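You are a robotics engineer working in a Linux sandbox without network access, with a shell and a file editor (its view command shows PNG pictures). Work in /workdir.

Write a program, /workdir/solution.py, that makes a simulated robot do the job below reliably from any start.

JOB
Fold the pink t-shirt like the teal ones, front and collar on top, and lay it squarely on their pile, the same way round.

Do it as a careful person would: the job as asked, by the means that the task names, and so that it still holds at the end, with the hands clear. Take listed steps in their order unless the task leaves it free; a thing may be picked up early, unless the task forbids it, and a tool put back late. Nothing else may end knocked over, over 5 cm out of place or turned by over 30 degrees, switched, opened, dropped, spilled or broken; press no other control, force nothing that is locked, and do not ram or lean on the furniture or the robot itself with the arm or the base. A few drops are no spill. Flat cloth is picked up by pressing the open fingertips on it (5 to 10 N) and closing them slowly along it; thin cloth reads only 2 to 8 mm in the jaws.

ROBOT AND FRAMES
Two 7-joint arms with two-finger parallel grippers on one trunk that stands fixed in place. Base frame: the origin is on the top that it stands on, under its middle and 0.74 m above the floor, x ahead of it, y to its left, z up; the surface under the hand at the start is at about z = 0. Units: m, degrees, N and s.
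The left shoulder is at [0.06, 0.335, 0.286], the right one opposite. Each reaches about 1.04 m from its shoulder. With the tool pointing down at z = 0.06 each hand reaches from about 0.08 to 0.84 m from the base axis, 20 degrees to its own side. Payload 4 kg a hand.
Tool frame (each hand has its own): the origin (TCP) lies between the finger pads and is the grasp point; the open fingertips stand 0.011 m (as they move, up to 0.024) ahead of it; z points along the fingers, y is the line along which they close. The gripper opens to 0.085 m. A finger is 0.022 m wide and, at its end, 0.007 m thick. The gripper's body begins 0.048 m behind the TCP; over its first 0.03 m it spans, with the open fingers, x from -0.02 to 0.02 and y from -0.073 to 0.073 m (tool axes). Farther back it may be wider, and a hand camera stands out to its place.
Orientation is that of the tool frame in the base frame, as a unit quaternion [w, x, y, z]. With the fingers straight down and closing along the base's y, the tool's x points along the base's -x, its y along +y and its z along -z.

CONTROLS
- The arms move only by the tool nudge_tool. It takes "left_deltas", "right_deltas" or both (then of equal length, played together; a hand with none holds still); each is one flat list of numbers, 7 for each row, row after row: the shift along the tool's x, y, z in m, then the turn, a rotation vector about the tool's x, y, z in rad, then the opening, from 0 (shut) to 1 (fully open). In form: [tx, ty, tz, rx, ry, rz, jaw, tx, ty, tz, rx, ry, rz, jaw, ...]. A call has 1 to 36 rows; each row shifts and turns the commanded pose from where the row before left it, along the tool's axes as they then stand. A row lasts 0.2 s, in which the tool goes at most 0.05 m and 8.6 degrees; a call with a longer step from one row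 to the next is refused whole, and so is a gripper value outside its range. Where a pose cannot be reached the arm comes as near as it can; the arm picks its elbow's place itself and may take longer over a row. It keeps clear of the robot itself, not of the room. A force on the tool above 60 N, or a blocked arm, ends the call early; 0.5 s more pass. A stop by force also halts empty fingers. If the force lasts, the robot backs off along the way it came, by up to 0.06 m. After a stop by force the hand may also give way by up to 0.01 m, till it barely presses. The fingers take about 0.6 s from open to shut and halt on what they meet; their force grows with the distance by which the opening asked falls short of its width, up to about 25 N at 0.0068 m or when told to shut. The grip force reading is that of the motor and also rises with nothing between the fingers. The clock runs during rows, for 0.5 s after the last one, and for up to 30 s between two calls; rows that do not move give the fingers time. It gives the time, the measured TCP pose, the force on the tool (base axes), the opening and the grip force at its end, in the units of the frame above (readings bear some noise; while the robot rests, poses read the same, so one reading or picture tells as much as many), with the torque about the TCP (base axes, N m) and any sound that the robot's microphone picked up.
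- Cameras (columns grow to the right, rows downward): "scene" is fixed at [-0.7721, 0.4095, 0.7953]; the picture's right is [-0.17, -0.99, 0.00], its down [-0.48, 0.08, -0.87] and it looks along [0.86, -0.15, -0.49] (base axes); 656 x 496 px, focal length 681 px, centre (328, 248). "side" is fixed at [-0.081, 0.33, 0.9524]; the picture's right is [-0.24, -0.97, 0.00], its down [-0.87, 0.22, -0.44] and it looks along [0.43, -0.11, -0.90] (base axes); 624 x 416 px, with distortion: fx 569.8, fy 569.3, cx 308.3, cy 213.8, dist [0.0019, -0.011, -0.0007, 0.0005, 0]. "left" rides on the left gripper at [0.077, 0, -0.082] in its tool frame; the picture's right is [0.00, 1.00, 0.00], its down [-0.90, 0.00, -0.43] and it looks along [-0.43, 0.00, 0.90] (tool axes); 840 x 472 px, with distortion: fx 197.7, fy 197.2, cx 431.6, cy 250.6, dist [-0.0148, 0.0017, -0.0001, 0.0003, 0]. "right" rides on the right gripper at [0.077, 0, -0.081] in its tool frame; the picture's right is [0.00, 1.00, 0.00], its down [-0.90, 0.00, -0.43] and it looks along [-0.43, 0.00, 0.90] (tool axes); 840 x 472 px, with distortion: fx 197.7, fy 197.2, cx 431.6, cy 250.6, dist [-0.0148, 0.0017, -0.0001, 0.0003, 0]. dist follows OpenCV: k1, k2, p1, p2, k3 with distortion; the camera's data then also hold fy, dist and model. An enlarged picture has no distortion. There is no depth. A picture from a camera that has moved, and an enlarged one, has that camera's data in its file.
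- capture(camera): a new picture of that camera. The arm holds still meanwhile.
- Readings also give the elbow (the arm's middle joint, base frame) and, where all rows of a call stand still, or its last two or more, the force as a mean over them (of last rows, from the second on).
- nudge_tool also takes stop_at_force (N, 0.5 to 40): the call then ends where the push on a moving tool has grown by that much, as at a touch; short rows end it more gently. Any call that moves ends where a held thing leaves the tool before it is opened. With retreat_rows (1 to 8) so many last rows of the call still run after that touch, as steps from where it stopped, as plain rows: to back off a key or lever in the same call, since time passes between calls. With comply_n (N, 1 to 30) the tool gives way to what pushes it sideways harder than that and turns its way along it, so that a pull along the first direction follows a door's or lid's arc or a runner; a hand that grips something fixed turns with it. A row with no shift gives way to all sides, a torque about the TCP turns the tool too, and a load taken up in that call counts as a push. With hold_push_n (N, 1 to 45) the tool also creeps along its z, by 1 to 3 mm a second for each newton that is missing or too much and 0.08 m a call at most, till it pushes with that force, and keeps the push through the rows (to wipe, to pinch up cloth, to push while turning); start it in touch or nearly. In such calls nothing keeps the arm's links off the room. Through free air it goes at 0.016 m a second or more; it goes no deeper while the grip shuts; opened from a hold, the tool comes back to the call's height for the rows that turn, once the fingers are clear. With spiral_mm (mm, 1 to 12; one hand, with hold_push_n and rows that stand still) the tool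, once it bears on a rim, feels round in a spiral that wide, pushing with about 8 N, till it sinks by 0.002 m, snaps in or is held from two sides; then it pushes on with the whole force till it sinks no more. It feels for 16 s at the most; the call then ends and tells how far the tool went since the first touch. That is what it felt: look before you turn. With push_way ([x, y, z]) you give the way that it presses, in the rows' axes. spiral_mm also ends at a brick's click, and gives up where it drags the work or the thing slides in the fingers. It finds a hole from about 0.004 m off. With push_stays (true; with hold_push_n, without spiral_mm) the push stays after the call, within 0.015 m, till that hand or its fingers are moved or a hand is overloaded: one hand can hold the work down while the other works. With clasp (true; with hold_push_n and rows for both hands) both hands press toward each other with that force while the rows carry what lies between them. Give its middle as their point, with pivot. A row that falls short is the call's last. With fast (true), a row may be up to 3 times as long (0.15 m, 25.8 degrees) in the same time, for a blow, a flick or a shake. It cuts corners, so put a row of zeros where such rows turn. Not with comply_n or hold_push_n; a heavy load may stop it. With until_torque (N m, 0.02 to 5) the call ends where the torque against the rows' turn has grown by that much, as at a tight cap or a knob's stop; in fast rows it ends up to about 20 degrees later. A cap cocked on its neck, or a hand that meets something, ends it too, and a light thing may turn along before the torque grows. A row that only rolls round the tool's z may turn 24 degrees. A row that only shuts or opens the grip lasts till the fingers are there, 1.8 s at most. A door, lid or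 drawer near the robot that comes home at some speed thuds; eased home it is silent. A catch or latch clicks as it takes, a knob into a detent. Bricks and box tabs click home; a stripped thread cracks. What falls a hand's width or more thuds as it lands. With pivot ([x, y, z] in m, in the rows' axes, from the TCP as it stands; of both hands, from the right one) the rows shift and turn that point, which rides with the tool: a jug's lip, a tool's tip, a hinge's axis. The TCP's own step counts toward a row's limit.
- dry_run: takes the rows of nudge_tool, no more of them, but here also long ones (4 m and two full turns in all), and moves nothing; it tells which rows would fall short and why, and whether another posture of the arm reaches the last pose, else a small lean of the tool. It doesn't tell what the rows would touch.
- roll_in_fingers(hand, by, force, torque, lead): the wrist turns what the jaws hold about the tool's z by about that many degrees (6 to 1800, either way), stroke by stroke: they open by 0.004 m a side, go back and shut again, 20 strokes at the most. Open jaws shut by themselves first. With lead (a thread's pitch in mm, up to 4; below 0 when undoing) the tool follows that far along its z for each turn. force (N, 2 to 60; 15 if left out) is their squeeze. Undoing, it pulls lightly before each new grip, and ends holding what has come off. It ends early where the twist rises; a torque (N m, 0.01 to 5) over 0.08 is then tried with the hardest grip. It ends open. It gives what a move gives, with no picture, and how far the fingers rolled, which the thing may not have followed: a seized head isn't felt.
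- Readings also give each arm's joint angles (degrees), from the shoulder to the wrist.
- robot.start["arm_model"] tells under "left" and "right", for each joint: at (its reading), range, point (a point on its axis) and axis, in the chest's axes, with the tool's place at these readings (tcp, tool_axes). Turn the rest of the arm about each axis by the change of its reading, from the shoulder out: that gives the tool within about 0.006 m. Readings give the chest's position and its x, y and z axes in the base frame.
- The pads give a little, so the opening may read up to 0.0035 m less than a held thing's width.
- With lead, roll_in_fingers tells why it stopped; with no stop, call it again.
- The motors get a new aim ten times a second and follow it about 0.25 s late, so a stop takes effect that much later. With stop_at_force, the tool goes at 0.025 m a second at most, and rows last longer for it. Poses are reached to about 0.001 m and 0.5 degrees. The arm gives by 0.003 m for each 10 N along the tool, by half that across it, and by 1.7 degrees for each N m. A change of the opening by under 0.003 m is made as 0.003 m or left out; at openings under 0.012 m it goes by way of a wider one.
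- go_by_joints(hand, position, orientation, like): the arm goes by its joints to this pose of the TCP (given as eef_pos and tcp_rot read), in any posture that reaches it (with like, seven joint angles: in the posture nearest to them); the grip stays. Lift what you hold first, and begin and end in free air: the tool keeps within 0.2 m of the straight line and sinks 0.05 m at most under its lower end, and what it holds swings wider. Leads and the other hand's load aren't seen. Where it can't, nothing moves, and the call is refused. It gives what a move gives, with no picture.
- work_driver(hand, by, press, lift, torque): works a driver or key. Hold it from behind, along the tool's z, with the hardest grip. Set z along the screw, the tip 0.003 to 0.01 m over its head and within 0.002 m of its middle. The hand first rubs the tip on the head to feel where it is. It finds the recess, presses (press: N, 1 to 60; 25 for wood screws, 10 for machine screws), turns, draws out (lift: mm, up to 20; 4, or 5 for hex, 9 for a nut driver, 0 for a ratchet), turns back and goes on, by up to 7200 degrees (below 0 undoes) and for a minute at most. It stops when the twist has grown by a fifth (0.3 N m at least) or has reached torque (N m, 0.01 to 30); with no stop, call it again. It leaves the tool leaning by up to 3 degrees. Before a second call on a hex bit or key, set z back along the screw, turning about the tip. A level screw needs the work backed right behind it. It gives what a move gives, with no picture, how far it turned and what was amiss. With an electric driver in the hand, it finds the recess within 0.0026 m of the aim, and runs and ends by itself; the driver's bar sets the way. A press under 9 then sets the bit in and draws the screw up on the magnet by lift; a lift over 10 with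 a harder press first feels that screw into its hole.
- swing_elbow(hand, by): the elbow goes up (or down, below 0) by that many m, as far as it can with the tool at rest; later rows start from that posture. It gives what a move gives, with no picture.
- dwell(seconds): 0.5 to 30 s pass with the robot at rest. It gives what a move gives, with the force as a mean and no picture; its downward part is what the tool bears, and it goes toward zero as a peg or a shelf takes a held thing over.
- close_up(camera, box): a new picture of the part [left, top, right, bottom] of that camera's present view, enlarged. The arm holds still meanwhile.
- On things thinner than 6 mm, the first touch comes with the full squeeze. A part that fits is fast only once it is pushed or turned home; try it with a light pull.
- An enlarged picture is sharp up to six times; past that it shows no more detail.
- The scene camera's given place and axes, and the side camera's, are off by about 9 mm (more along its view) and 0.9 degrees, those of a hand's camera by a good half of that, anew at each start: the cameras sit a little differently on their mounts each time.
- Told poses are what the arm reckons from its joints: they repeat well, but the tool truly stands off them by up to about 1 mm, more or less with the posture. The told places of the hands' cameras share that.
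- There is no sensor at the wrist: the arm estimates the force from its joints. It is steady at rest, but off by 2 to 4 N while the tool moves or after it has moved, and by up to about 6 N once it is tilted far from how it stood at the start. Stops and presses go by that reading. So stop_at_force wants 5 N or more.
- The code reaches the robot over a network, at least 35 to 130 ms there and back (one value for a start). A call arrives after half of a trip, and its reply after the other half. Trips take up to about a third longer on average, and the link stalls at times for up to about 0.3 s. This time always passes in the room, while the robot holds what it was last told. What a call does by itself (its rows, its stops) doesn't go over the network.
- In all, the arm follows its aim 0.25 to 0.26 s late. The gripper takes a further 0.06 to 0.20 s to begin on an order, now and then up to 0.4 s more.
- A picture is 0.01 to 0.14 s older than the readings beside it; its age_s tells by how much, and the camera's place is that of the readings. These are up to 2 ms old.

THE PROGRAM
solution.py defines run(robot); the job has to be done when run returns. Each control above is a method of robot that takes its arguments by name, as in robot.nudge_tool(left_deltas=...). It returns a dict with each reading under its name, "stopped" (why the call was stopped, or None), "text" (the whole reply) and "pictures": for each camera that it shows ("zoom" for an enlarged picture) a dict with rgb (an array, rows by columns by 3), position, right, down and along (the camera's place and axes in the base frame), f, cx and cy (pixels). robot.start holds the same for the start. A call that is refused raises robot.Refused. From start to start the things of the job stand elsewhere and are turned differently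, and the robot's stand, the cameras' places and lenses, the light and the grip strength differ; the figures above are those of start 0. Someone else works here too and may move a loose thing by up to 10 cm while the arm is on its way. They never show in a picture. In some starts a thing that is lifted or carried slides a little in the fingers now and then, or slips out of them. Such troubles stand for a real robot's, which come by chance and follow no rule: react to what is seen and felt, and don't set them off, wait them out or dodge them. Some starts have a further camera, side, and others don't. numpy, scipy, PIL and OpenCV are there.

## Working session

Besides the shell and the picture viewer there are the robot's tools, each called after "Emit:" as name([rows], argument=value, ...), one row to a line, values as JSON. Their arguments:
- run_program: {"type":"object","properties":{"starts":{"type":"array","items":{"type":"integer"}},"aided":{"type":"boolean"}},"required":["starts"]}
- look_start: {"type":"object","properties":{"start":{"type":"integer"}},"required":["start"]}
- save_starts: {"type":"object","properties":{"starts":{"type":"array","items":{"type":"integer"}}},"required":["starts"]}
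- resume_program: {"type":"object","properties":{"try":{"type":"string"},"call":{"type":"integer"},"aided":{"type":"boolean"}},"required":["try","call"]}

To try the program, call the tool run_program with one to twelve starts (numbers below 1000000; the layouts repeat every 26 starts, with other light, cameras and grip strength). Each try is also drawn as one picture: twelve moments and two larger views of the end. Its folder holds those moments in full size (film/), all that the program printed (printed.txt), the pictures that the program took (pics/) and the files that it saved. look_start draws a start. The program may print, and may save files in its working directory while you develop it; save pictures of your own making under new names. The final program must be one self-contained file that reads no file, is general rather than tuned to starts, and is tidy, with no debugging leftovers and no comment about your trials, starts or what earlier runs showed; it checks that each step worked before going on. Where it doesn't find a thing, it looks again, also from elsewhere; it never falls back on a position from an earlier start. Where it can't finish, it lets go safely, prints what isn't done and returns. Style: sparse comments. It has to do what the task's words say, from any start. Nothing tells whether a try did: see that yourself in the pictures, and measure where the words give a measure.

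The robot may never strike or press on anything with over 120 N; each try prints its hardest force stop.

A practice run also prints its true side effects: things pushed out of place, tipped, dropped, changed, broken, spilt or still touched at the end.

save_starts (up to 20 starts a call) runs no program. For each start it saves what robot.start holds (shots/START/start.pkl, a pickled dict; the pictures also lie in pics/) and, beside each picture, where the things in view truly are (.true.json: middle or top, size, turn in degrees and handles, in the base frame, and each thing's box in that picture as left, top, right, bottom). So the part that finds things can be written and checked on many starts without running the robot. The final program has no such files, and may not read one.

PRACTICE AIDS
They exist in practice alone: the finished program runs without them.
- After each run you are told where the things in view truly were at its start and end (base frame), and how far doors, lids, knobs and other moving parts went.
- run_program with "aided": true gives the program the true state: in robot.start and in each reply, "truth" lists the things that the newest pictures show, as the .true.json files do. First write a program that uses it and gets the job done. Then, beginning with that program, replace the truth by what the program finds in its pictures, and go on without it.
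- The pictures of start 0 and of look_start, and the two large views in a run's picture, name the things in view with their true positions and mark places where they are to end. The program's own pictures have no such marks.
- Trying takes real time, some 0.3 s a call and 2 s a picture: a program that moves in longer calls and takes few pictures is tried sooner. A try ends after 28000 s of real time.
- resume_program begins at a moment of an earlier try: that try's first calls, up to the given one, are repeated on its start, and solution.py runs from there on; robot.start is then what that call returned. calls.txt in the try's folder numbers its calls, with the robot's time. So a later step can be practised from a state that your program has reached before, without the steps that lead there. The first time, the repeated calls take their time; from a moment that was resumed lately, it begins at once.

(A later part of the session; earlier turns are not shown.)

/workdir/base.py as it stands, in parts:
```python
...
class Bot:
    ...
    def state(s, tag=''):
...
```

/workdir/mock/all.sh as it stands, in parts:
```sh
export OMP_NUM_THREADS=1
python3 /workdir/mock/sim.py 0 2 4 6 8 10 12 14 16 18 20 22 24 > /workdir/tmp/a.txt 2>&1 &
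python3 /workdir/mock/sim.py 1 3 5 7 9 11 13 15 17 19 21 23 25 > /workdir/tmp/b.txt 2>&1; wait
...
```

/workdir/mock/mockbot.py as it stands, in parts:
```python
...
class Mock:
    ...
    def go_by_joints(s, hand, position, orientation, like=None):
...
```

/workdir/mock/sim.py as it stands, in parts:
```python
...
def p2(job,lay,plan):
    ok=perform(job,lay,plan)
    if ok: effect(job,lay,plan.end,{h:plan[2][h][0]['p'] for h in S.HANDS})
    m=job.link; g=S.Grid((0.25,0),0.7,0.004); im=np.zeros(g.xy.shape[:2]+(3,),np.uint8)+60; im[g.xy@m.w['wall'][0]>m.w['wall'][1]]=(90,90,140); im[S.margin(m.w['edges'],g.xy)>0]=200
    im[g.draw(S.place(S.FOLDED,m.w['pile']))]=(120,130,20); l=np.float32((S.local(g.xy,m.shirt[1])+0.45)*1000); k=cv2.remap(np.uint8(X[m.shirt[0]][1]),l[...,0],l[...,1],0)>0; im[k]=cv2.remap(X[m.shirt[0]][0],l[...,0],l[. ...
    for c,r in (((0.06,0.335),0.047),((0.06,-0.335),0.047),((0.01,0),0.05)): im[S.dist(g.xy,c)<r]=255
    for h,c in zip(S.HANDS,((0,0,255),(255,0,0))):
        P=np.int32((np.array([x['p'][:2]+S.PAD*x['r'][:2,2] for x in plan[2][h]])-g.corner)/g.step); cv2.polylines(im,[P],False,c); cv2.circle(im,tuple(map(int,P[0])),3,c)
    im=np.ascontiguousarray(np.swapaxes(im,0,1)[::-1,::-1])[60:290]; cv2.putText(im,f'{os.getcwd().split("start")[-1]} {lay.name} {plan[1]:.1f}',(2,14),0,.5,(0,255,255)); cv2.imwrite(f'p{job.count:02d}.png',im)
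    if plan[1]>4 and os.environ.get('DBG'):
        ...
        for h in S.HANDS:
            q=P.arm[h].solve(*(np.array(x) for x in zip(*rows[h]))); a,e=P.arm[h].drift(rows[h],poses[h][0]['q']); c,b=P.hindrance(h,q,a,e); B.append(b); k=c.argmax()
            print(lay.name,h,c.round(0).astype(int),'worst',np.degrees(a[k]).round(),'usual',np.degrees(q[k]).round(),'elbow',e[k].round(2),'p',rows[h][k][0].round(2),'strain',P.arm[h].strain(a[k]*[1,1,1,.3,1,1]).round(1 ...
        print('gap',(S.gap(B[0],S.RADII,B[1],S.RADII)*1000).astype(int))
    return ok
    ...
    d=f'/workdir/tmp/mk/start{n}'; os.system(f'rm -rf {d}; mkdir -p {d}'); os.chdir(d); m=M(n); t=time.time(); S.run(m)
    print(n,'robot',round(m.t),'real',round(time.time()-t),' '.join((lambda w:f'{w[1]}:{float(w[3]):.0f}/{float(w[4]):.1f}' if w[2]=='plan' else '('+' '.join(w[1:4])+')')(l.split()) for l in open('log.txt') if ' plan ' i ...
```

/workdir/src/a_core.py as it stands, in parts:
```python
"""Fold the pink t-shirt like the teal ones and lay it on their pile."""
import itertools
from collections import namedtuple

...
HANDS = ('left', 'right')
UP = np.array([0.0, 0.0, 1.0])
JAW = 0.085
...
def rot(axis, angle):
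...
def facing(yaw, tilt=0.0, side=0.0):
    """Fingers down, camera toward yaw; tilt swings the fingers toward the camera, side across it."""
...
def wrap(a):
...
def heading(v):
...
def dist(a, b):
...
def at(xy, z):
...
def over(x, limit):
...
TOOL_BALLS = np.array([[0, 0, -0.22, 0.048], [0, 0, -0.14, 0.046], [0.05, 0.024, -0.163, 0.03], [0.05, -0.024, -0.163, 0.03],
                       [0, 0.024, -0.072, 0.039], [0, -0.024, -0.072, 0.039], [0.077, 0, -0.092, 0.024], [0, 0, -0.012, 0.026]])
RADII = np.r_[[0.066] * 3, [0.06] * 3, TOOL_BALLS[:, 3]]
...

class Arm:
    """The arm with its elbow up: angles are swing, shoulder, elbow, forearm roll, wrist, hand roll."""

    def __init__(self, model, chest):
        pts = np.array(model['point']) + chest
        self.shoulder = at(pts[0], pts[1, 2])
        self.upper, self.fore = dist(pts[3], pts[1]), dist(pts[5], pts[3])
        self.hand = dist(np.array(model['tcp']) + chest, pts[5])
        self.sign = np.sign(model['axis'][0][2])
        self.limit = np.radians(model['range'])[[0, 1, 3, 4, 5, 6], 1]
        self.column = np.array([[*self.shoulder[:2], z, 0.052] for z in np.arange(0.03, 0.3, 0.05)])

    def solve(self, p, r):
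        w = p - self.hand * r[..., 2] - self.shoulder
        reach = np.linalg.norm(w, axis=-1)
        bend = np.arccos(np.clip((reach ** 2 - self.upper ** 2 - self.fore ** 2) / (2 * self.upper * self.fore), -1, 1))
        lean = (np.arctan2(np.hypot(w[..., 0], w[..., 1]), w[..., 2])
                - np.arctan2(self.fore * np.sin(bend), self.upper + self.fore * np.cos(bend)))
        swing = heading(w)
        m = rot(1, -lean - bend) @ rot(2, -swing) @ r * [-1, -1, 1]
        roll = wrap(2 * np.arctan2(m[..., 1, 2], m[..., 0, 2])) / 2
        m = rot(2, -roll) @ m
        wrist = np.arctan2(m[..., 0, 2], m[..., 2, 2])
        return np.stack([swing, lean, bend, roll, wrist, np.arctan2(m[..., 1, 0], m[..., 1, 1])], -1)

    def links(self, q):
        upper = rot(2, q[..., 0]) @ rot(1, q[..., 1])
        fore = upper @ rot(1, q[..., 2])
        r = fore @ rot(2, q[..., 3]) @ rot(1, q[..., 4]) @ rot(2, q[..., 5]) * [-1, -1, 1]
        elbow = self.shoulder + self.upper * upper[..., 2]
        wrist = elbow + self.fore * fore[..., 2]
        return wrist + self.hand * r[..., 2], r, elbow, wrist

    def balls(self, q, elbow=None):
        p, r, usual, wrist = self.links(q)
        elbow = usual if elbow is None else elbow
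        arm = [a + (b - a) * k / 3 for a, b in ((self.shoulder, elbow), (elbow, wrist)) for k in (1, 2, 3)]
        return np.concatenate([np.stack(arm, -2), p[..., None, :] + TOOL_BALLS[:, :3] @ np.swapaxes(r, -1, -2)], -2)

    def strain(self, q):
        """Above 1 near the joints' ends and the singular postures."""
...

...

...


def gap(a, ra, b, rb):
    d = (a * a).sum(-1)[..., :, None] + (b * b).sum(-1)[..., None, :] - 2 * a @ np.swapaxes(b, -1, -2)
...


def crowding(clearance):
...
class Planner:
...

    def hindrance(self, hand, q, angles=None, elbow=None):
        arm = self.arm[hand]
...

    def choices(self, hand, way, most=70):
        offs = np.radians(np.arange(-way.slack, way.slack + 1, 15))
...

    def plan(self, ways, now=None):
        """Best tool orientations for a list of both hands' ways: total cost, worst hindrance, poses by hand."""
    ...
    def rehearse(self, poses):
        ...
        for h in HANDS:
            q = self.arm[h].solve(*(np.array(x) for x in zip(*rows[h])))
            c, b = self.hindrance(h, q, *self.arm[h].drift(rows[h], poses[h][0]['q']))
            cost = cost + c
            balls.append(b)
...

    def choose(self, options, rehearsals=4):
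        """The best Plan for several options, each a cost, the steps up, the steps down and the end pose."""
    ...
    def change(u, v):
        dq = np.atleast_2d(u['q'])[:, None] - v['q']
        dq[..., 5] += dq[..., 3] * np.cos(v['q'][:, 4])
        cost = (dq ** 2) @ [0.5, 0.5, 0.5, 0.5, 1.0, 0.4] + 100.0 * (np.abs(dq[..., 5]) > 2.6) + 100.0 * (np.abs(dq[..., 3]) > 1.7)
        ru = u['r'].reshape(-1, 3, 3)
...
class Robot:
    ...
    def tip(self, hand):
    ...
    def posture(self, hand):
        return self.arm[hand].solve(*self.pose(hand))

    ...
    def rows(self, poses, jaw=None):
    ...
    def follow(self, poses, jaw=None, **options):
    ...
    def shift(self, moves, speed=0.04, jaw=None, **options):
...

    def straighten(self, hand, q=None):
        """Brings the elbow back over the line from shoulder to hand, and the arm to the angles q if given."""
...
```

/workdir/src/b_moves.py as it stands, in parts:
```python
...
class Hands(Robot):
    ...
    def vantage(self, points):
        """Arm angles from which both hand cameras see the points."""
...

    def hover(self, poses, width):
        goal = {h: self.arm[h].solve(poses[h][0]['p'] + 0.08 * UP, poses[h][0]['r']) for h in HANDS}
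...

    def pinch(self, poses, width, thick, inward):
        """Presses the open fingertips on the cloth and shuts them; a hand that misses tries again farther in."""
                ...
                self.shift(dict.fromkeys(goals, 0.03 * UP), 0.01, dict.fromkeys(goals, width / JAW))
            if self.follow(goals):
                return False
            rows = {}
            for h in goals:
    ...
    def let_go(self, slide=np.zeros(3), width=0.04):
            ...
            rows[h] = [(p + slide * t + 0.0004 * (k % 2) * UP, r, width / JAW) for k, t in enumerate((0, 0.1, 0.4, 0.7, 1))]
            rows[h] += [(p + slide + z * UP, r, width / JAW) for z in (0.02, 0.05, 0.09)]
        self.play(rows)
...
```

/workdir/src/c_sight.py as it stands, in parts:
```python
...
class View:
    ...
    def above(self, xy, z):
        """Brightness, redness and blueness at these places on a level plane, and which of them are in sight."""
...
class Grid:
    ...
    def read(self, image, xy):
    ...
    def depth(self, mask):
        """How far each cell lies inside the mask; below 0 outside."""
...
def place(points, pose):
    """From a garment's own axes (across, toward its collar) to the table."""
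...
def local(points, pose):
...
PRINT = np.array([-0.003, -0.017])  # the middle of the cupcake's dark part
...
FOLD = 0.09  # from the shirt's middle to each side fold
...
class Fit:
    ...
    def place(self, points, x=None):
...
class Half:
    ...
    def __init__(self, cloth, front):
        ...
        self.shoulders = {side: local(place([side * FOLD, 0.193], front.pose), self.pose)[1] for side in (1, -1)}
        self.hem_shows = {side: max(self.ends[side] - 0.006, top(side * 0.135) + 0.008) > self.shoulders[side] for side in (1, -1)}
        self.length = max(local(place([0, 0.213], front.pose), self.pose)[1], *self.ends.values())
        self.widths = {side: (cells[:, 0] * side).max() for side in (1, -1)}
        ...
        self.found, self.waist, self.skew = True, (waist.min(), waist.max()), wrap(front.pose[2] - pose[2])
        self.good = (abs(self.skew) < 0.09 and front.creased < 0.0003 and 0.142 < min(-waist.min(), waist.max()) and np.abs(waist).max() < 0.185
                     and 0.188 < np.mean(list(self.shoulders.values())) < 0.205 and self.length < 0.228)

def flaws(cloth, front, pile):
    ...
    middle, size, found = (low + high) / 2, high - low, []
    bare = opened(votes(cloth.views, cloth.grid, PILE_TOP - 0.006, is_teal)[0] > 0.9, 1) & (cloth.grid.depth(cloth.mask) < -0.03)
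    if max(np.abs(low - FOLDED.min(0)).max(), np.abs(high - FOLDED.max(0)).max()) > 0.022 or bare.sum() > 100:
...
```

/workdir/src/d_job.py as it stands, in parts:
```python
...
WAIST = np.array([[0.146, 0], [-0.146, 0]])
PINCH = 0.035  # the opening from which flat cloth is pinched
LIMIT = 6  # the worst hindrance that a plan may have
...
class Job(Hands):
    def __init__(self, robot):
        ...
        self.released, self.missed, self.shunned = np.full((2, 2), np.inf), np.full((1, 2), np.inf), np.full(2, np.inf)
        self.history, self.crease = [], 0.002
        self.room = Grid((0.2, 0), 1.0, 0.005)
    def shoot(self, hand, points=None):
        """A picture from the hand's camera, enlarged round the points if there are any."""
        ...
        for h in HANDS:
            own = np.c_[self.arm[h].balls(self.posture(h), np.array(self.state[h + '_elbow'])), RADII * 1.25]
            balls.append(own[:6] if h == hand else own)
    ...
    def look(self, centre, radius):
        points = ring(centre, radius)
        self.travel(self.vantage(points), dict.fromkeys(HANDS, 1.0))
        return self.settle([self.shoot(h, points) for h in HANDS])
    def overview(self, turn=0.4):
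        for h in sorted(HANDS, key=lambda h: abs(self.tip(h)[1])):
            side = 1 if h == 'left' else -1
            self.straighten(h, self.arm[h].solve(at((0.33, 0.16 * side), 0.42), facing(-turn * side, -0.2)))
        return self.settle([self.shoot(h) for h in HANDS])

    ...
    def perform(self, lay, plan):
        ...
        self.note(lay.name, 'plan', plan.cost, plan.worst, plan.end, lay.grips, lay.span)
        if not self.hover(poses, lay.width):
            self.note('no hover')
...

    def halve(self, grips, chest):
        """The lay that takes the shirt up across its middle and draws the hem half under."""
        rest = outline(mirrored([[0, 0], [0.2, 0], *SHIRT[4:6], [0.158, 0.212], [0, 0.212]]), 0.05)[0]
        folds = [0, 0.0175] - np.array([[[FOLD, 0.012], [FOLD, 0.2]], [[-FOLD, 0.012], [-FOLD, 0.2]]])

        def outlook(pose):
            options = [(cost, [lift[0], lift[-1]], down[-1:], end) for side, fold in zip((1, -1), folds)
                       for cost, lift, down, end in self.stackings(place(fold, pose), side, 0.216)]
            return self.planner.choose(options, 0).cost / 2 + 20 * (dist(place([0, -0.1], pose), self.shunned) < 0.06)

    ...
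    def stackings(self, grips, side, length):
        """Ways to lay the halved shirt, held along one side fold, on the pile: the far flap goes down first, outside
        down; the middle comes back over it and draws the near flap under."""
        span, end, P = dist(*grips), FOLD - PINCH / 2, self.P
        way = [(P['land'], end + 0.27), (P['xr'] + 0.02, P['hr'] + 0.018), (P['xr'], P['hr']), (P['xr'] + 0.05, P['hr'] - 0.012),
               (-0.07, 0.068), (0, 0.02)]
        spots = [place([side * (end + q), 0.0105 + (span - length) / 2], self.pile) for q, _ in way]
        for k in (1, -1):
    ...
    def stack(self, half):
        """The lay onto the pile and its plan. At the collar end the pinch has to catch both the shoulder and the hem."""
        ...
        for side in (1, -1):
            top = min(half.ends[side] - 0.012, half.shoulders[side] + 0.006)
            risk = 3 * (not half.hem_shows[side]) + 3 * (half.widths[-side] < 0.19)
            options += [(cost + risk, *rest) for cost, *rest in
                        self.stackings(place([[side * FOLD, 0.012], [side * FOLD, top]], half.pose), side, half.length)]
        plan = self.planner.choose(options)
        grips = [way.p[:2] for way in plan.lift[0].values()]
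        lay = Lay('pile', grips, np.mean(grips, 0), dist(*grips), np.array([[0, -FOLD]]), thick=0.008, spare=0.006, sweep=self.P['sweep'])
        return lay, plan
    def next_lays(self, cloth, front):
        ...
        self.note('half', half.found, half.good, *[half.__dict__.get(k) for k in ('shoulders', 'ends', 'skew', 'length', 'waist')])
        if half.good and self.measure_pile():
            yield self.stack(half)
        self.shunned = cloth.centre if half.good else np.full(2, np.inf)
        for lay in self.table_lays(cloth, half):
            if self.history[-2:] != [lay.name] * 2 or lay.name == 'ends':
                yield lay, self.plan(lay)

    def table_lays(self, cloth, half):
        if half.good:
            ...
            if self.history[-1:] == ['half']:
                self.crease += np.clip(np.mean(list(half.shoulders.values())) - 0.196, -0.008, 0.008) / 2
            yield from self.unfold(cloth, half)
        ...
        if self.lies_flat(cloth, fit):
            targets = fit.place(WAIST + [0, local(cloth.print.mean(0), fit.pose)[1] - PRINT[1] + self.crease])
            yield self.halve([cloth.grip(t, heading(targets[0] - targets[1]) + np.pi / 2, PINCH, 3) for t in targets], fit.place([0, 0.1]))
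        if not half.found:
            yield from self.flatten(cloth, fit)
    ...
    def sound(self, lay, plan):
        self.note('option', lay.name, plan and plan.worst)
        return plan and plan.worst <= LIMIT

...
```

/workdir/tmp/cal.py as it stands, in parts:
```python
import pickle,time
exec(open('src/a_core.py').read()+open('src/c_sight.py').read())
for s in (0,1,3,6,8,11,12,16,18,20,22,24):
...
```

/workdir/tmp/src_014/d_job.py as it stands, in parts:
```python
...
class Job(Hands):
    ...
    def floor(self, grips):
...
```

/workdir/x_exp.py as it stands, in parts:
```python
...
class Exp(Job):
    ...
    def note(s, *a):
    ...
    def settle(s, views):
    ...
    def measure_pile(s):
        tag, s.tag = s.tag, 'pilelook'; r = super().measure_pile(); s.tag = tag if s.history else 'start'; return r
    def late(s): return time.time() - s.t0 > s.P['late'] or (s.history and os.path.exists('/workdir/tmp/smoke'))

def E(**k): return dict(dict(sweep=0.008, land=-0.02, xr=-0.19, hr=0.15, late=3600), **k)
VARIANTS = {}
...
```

```bash
cd /workdir; rm -rf tmp/src_015; cp -r src tmp/src_015; cp x_exp.py tmp/src_015/; python3 - <<'E'
import re
def sub(s,a,b,n=1):
    assert s.count(a)>=1,a
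    assert n!=1 or s.count(a)==1,a
    return s.replace(a,b)
def between(s,a,b,new):
    i=s.index(a); j=s.index(b,i) if b else len(s); return s[:i]+new+s[j:]
s=open('src/a_core.py').read()
s=sub(s,'import itertools\n','import heapq\nimport itertools\n')
s=between(s,'class Arm:','def gap(','''class Arm:
    """Angles are swing, shoulder, upper arm roll, elbow, forearm roll, wrist and hand roll."""

    def __init__(self, model, chest):
        pts, side = np.array(model['point']) + chest, np.sign(model['axis'][0][2])
        self.shoulder = at(pts[0], pts[1, 2])
        self.upper, self.fore = dist(pts[3], pts[1]), dist(pts[5], pts[3])
        self.hand = dist(np.array(model['tcp']) + chest, pts[5])
        self.signs = np.array([side, 1, -side, 1, -side, 1, -side])
        self.limit = np.array(model['range'])[:, 1]
        self.column = np.array([[*self.shoulder[:2], z, 0.052] for z in np.arange(0.03, 0.3, 0.05)])

    def solve(self, p, r):
        """The angles for a tool pose, with the elbow straight up."""
        w = p - self.hand * r[..., 2] - self.shoulder
        reach = np.linalg.norm(w, axis=-1)
        bend = np.arccos(np.clip((reach ** 2 - self.upper ** 2 - self.fore ** 2) / (2 * self.upper * self.fore), -1, 1))
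        lean = (np.arctan2(np.hypot(w[..., 0], w[..., 1]), w[..., 2])
                - np.arctan2(self.fore * np.sin(bend), self.upper + self.fore * np.cos(bend)))
        swing = heading(w)
        m = rot(1, -lean - bend) @ rot(2, -swing) @ r * [-1, -1, 1]
        roll = wrap(2 * np.arctan2(m[..., 1, 2], m[..., 0, 2])) / 2
        m = rot(2, -roll) @ m
        wrist = np.arctan2(m[..., 0, 2], m[..., 2, 2])
        return np.stack([swing, lean, 0 * lean, bend, roll, wrist, np.arctan2(m[..., 1, 0], m[..., 1, 1])], -1)

    def links(self, q):
        upper = rot(2, q[..., 0]) @ rot(1, q[..., 1])
        fore = upper @ rot(2, q[..., 2]) @ rot(1, q[..., 3])
        r = fore @ rot(2, q[..., 4]) @ rot(1, q[..., 5]) @ rot(2, q[..., 6]) * [-1, -1, 1]
        elbow = self.shoulder + self.upper * upper[..., 2]
        wrist = elbow + self.fore * fore[..., 2]
        return wrist + self.hand * r[..., 2], r, elbow, wrist

    def balls(self, q):
        p, r, elbow, wrist = self.links(q)
        arm = [a + (b - a) * k / 3 for a, b in ((self.shoulder, elbow), (elbow, wrist)) for k in (1, 2, 3)]
        return np.concatenate([np.stack(arm, -2), p[..., None, :] + TOOL_BALLS[:, :3] @ np.swapaxes(r, -1, -2)], -2)

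    def strain(self, q, roll=1.0):
        """Above 1 near the joints' ends and the singular postures."""
        d = np.degrees(np.abs(q))
        room = self.limit - d
        return ((over(14, room[..., [0, 6]]) / 5) ** 2).sum(-1) + (over(7, room[..., 3]) / 2.5) ** 2 \\
            + (over(10, room[..., 5]) / 4) ** 2 + (over(32, d[..., 3]) / 8) ** 2 + (over(roll * d[..., 4], 35) / 25) ** 2 \\
            + (over(d[..., 6], 110) / 120) ** 2

    def drift(self, path, q):
        """The angles that the least joint motion gives along a path of poses."""
        angles = []
        for goal, turn in path:
            for _ in range(2):
                r, p, axes, points = np.eye(3), self.shoulder, [], []
                for axis, angle, length in zip((2, 1, 2, 1, 2, 1, 2), q, (0, 0, self.upper, 0, self.fore, 0, self.hand)):
                    axes.append(r[:, axis])
                    points.append(p)
                    r = r @ rot(axis, angle)
                    p = p + length * r[:, 2]
                jacobian = np.c_[np.cross(axes, p - points), axes].T
                error = np.r_[goal - p, np.cross((r * [-1, -1, 1]).T, turn.T).sum(0) / 2]
                q = q + jacobian.T @ np.linalg.solve(jacobian @ jacobian.T + 1e-4 * np.eye(6), error)
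            angles.append(q)
        return np.array(angles)

    def stops(self, start, goal):
        """The start, the goal and postures to pass through on the way."""
        raised = [self.solve(p + z * UP, r) for p, r, _, _ in map(self.links, (start, goal)) for z in (0.1, 0.22)]
        parked = [np.array([swing, lean, 0, bend, 0, min(np.pi - lean - bend, 1.8), (start[6] + goal[6]) / 2])
                  for swing in (start[0], (start[0] + goal[0]) / 2, goal[0], 0, 0.5 * np.sign(self.shoulder[1]))
                  for lean, bend in ((0.05, 1.45), (0.45, 1.1), (0.7, 0.7))]
        return np.array([start, goal] + [q for q in raised + parked if self.strain(q) < 4])


''')
s=between(s,'    def hindrance(','    def choices(','''    def clearance(self, hand, balls, floor=-0.005):
        """How far the arm stays from the robot's stand, the walls and a level floor."""
        shun = self.shun[hand]
        return np.min([gap(balls[..., 3:, :], RADII[3:], shun[:, :3], shun[:, 3]) + 0.005, (balls[..., :-1, 2] - RADII[:-1]).min(-1) - floor]
                      + [(offset - balls[..., :2] @ normal - RADII).min(-1) - 0.01 for normal, offset in self.walls], 0)

    def hindrance(self, hand, q, roll=1.0):
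        balls = self.arm[hand].balls(q)
        return self.arm[hand].strain(q, roll) + crowding(self.clearance(hand, balls)), balls

    def route(self, stops, here=(0, 0), barred=()):
        """The cheapest clear way to the goals, one arm at a time and straight in its joints, as pairs of stops."""
        still = [self.arm[h].balls(q) for h, q in zip(HANDS, stops)]
        need = min(0.02, gap(still[0][:2], RADII, still[1][:2], RADII).min(),
                   *(self.clearance(h, balls[:2]).min() for h, balls in zip(HANDS, still))) - 0.005
        share, queue, done = np.linspace(0, 1, 17)[:, None, None], [(0, 0, [here])], set()
        while queue:
            _, cost, path = heapq.heappop(queue)
            here = path[-1]
            if here == (1, 1):
                return path[1:]
            if here in done:
                continue
            done.add(here)
            for n, h in enumerate(HANDS):
                change = stops[n] - stops[n][here[n]]
                balls = self.arm[h].balls(stops[n][here[n]] + share * change)
                clear = np.minimum(self.clearance(h, balls), gap(balls, RADII, still[1 - n][here[1 - n]], RADII)).min(0)
                tips = balls[:, :, -1]
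                sink = np.minimum(np.minimum(tips[0, :, 2], tips[-1, :, 2]), 0.16) - tips[:, :, 2].min(0)
                stray = dist(tips, tips[0] + share * (tips[-1] - tips[0])).max(0)
                extra = 1 + 0.3 * np.abs(change).max(1) + 2 * crowding(clear - 0.02)
                for k in np.flatnonzero((clear > need) & (sink < 0.015) & (stray < 0.17)):
                    there = (here[0], k) if n else (k, here[1])
                    if there not in done and (here, there) not in barred:
                        heapq.heappush(queue, (cost + extra[k] + sum(i != 1 for i in there), cost + extra[k], path + [there]))
        return None

''')
s=sub(s,'''            q = self.arm[h].solve(*(np.array(x) for x in zip(*rows[h])))
            c, b = self.hindrance(h, q, *self.arm[h].drift(rows[h], poses[h][0]['q']))
''','''            c, b = self.hindrance(h, self.arm[h].drift(rows[h], poses[h][0]['q']), roll=0.3)
''')
s=sub(s,'''        dq[..., 5] += dq[..., 3] * np.cos(v['q'][:, 4])
        cost = (dq ** 2) @ [0.5, 0.5, 0.5, 0.5, 1.0, 0.4] + 100.0 * (np.abs(dq[..., 5]) > 2.6) + 100.0 * (np.abs(dq[..., 3]) > 1.7)''',
'''        dq[..., 6] += dq[..., 4] * np.cos(v['q'][:, 5])
        cost = (dq ** 2) @ [0.5, 0.5, 0, 0.5, 0.5, 1.0, 0.4] + 100.0 * (np.abs(dq[..., 6]) > 2.6) + 100.0 * (np.abs(dq[..., 4]) > 1.7)''')
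s=sub(s,"return self.arm[hand].solve(*self.pose(hand))","return np.radians(self.state[hand + '_joint angles']) * self.arm[hand].signs")
s=between(s,'    def straighten(',None,'''    def stops(self, goal):
        return [self.arm[h].stops(self.posture(h), goal[h]) for h in HANDS]

    def travel(self, goal):
        """Empty hands through free air to the arm angles in goal. Tells whether they got there."""
        stops, here, barred = self.stops(goal), (0, 0), set()
        while here != (1, 1):
            route = self.planner.route(stops, here, barred)
            if route is None or len(barred) > 10:
                self.note('NOROUTE', len(barred))
                return False
            n = int(route[0][0] == here[0])
            arm, q = self.arm[HANDS[n]], stops[n][route[0][n]]
            p, r, _, _ = arm.links(q)
            try:
                self.state = self.link.go_by_joints(hand=HANDS[n], position=p.tolist(), like=np.degrees(q * arm.signs).tolist(),
                                                    orientation=np.roll(Rotation.from_matrix(r).as_quat(), 1).tolist())
            except self.link.Refused as refusal:
                self.note('REFUSED', HANDS[n], here, route[0], np.degrees(q), refusal)
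                barred.add((here, route[0]))
                continue
            self.note('went', HANDS[n], [int(k) for k in route[0]], np.degrees(np.abs(q - self.posture(HANDS[n])).max()), dist(self.pose(HANDS[n])[0], p))
            if self.state['stopped']:
                self.note('STOPJ', self.state['text'][:300])
                return False
            here = route[0]
        return True
''')
open('src/a_core.py','w').write(s)

s=open('src/b_moves.py').read()
s=between(s,'    def hover(','    def pinch(','''    def above(self, poses):
        return {h: self.arm[h].solve(poses[h][0]['p'] + 0.1 * UP, poses[h][0]['r']) for h in HANDS}

''')
s=sub(s,'''            if self.follow(goals):
                return False
''','''            if self.follow(goals, dict.fromkeys(goals, width / JAW)):
                return False
            for h in goals:
                if self.tip(h)[2] > 0.04:
                    self.shift({h: (0.01 - self.tip(h)[2]) * UP}, 0.003, stop_at_force=6)
''')
s=sub(s,"rows[h] += [(p + slide + z * UP, r, width / JAW) for z in (0.02, 0.05, 0.09)]","rows[h] += [(p + slide + z * UP, r, jaw) for z, jaw in ((0.02, width / JAW), (0.05, width / JAW), (0.09, 1), (0.11, 1))]")
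open('src/b_moves.py','w').write(s)

s=open('src/c_sight.py').read()
s=sub(s,'''        self.hem_shows = {side: max(self.ends[side] - 0.006, top(side * 0.135) + 0.008) > self.shoulders[side] for side in (1, -1)}
''','''        self.hems = {side: min(self.ends[side], 0.408 - self.shoulders[side]) for side in (1, -1)}
''')
s=sub(s,"front.creased < 0.0003 and 0.142","front.creased < 0.0001 and 0.142")
s=sub(s,"0.188 < np.mean(list(self.shoulders.values())) < 0.205 and self.length < 0.228","0.191 < np.mean(list(self.shoulders.values())) < 0.208 and self.length < 0.23")
s=sub(s,"(cloth.grid.depth(cloth.mask) < -0.03)","(cloth.grid.depth(cloth.mask) < -0.015)")
open('src/c_sight.py','w').write(s)

s=open('src/d_job.py').read()
s=sub(s,"self.history, self.crease = [], 0.002","self.history, self.crease = [], -0.0075")
s=sub(s,"own = np.c_[self.arm[h].balls(self.posture(h), np.array(self.state[h + '_elbow'])), RADII * 1.25]","own = np.c_[self.arm[h].balls(self.posture(h)), RADII * 1.25]")
s=sub(s,"self.travel(self.vantage(points), dict.fromkeys(HANDS, 1.0))","self.travel(self.vantage(points))")
s=between(s,"        for h in sorted(HANDS, key=lambda h: abs(self.tip(h)[1])):","        return self.settle([self.shoot(h) for h in HANDS])",
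"        self.travel({h: self.arm[h].solve(at((0.33, 0.16 * side), 0.42), facing(-turn * side, -0.2)) for h, side in zip(HANDS, (1, -1))})\n")
s=sub(s,"if not self.hover(poses, lay.width):","if not self.travel(self.above(poses)):")
s=sub(s,'''            options = [(cost, [lift[0], lift[-1]], down[-1:], end) for side, fold in zip((1, -1), folds)
                       for cost, lift, down, end in self.stackings(place(fold, pose), side, 0.216)]
            return self.planner.choose(options, 0).cost / 2 + 20''','''            plan = self.planner.choose([(cost, lift, down[2::3], end) for side, fold in zip((1, -1), folds)
                                        for cost, lift, down, end in self.stackings(place(fold, pose), side, 0.22) if cost < 100], 2)
            return plan.cost / 2 + 2 * plan.worst + 20''')
s=sub(s,"[[[FOLD, 0.012], [FOLD, 0.2]], [[-FOLD, 0.012], [-FOLD, 0.2]]]","[[[FOLD, 0.007], [FOLD, 0.195]], [[-FOLD, 0.007], [-FOLD, 0.195]]]")
s=sub(s,"span, end, P = dist(*grips), FOLD - PINCH / 2, self.P","P = self.P\n        span, end = dist(*grips), FOLD - P['width'] / 2")
s=sub(s,"0.0105 + (span - length) / 2]","P['crease'] + (span - length) / 2]")
s=sub(s,'''            top = min(half.ends[side] - 0.012, half.shoulders[side] + 0.006)
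            risk = 3 * (not half.hem_shows[side]) + 3 * (half.widths[-side] < 0.19)
''','''            top, risk = min(half.hems[side] - 0.011, half.shoulders[side] - 0.003), 3 * (half.widths[-side] < 0.19)
''')
s=sub(s,"[[side * FOLD, 0.012], [side * FOLD, top]]","[[side * FOLD, self.P['crease']], [side * FOLD, top]]")
s=sub(s,"thick=0.008, spare=0.006, sweep=self.P['sweep'])","width=self.P['width'], thick=0.008, spare=0.006, sweep=self.P['sweep'])")
s=sub(s,"if half.good and self.measure_pile():","if half.good and self.history[-2:] != ['pile'] * 2 and self.measure_pile():")
s=sub(s,"self.table_lays(cloth, half):\n            if","self.table_lays(cloth, front, half):\n            if")
s=sub(s,"def table_lays(self, cloth, half):","def table_lays(self, cloth, front, half):")
s=sub(s,"- 0.196, -0.008, 0.008) / 2","- 0.2, -0.008, 0.008) / 2")
s=between(s,"            targets = fit.place(WAIST + [0, local(cloth.print","        if not half.found:","            yield self.halve(self.waist(cloth, front, fit), fit.place([0, 0.1]))\n")
s=sub(s,"    def halve(self","""    def waist(self, cloth, front, fit):
        \"\"\"The grips for the fold across the flat shirt: square to it, at a height given by its print and its collar.\"\"\"
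        pose = fit.pose + [0, 0, np.clip(wrap(front.pose[2] - fit.pose[2]), -0.06, 0.06) / 2 if front.found else 0]
        cells = local(cloth.cells, pose)
        top = np.mean([cells[np.abs(cells[:, 0] - u) < 0.002, 1].max(initial=0) for u in np.arange(-0.07, 0.071, 0.004)]) - 0.2
        by_print = local(cloth.print.mean(0), pose)[1] - PRINT[1]
        height = by_print + np.clip(top - by_print, -0.005, 0.015) / 2 + self.crease
        band = cells[np.abs(cells[:, 1] - height + 0.015) < 0.01, 0]
        return place([[min(band.max() - 0.012, 0.15), height], [max(band.min() + 0.012, -0.15), height]], pose)

    def halve(self""")
s=sub(s,"return plan and plan.worst <= LIMIT","return plan and plan.worst <= LIMIT and self.planner.route(self.stops(self.above(plan.poses))) is not None")
open('src/d_job.py','w').write(s)
s=open('x_exp.py').read()
s=sub(s,"late=3600)","late=3000, crease=0.007, width=0.035)")
s=sub(s,"or (s.history and","or 'pile' in s.history or (s.history and")
open('x_exp.py','w').write(s)
s=open('mock/sim.py').read()
s=sub(s,"q=P.arm[h].solve(*(np.array(x) for x in zip(*rows[h]))); a,e=P.arm[h].drift(rows[h],poses[h][0]['q']); c,b=P.hindrance(h,q,a,e);","q=P.arm[h].solve(*(np.array(x) for x in zip(*rows[h]))); a=P.arm[h].drift(rows[h],poses[h][0]['q']); e=P.arm[h].links(a)[2]; c,b=P.hindrance(h,a,.3);")
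s=sub(s,"strain(a[k]*[1,1,1,.3,1,1])","strain(a[k],.3)")
s=sub(s,"'SHORT' in l","'SHORT' in l or 'NOROUTE' in l or 'REFUSED' in l")
open('mock/sim.py','w').write(s)
E
cat mock/all.sh; cat src/[a-d]_*.py x_exp.py > solution.py; time python3 mock/sim.py 22 8; grep -E "went|plan" tmp/mk/start8/log.txt | cut -c1-110
```

```text
export OMP_NUM_THREADS=1
python3 /workdir/mock/sim.py 0 2 4 6 8 10 12 14 16 18 20 22 24 > /workdir/tmp/a.txt 2>&1 &
python3 /workdir/mock/sim.py 1 3 5 7 9 11 13 15 17 19 21 23 25 > /workdir/tmp/b.txt 2>&1; wait
cat /workdir/tmp/a.txt /workdir/tmp/b.txt | grep -v '^done' | cut -c1-260
[22|4] ends plan 21.574 3.26 [0.3, -0.44, 4.712] [[0.18, -0.106], [0.297, -0.241]] 0.33 | o [85.0, 85.0] tip [
[48|8] hem plan 37.578 0.17 [0.34, -0.42, 4.974] [[0.16, -0.151], [0.448, -0.147]] 0.288 | o [85.0, 85.0] tip 
[76|12] half plan 11.238 0.092 [0.22, -0.3, 4.189] [[0.434, -0.188], [0.156, -0.258]] 0.292 | o [85.0, 85.0] t
[107|14] pile plan 7.049 0.891 [0.287, 0.182, 1.36] [[0.389, -0.187], [0.296, -0.349]] 0.188 | o [85.0, 85.0] Traceback (most recent call last):
  File "/workdir/mock/sim.py", line 59, in <module>
    d=f'/workdir/tmp/mk/start{n}'; os.system(f'rm -rf {d}; mkdir -p {d}'); os.chdir(d); m=M(n); t=time.time(); S.run(m)
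                                                                                                               ~~~~~^^^
  File "/workdir/solution.py", line 1458, in run
    r = s.work(); s.note('result', r); print('done', r, s.history, round(time.time() - s.t0))
  File "/workdir/solution.py", line 1410, in work
    lay, plan = next(((lay, plan) for lay, plan in self.next_lays(cloth, front) if self.sound(lay, plan)), (None, None))
                ~~~~^^^^^^^^^^^^^^^^^^^^^^^^^^^^^^^^^^^^^^^^^^^^^^^^^^^^^^^^^^^^^^^^^^^^^^^^^^^^^^^^^^^^^^^^^^^^^^^^^^^^
  File "/workdir/solution.py", line 1410, in <genexpr>
    lay, plan = next(((lay, plan) for lay, plan in self.next_lays(cloth, front) if self.sound(lay, plan)), (None, None))
                                                   ~~~~~~~~~~~~~~^^^^^^^^^^^^^^
  File "/workdir/solution.py", line 1377, in next_lays
    yield lay, self.plan(lay)
               ~~~~~~~~~^^^^^
  File "/workdir/solution.py", line 1212, in plan
    cost += (over(0.04, self.room.pick(self.tall, np.array(curtains)).min()) / 0.02) ** 2 + lay.outlook(pose)
                                                                                            ~~~~~~~~~~~^^^^^^
  File "/workdir/solution.py", line 1334, in outlook
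    plan = self.planner.choose([(cost, lift, down[2::3], end) for side, fold in zip((1, -1), folds)
                                for cost, lift, down, end in self.stackings(place(fold, pose), side, 0.22) if cost < 100], 2)
  File "/workdir/solution.py", line 303, in choose
    return min(plans[:max(rehearsals, 1)], key=lambda plan: plan.cost)
ValueError: min() iterable argument is empty

real	0m9.634s
user	0m9.892s
sys	0m0.452s
```

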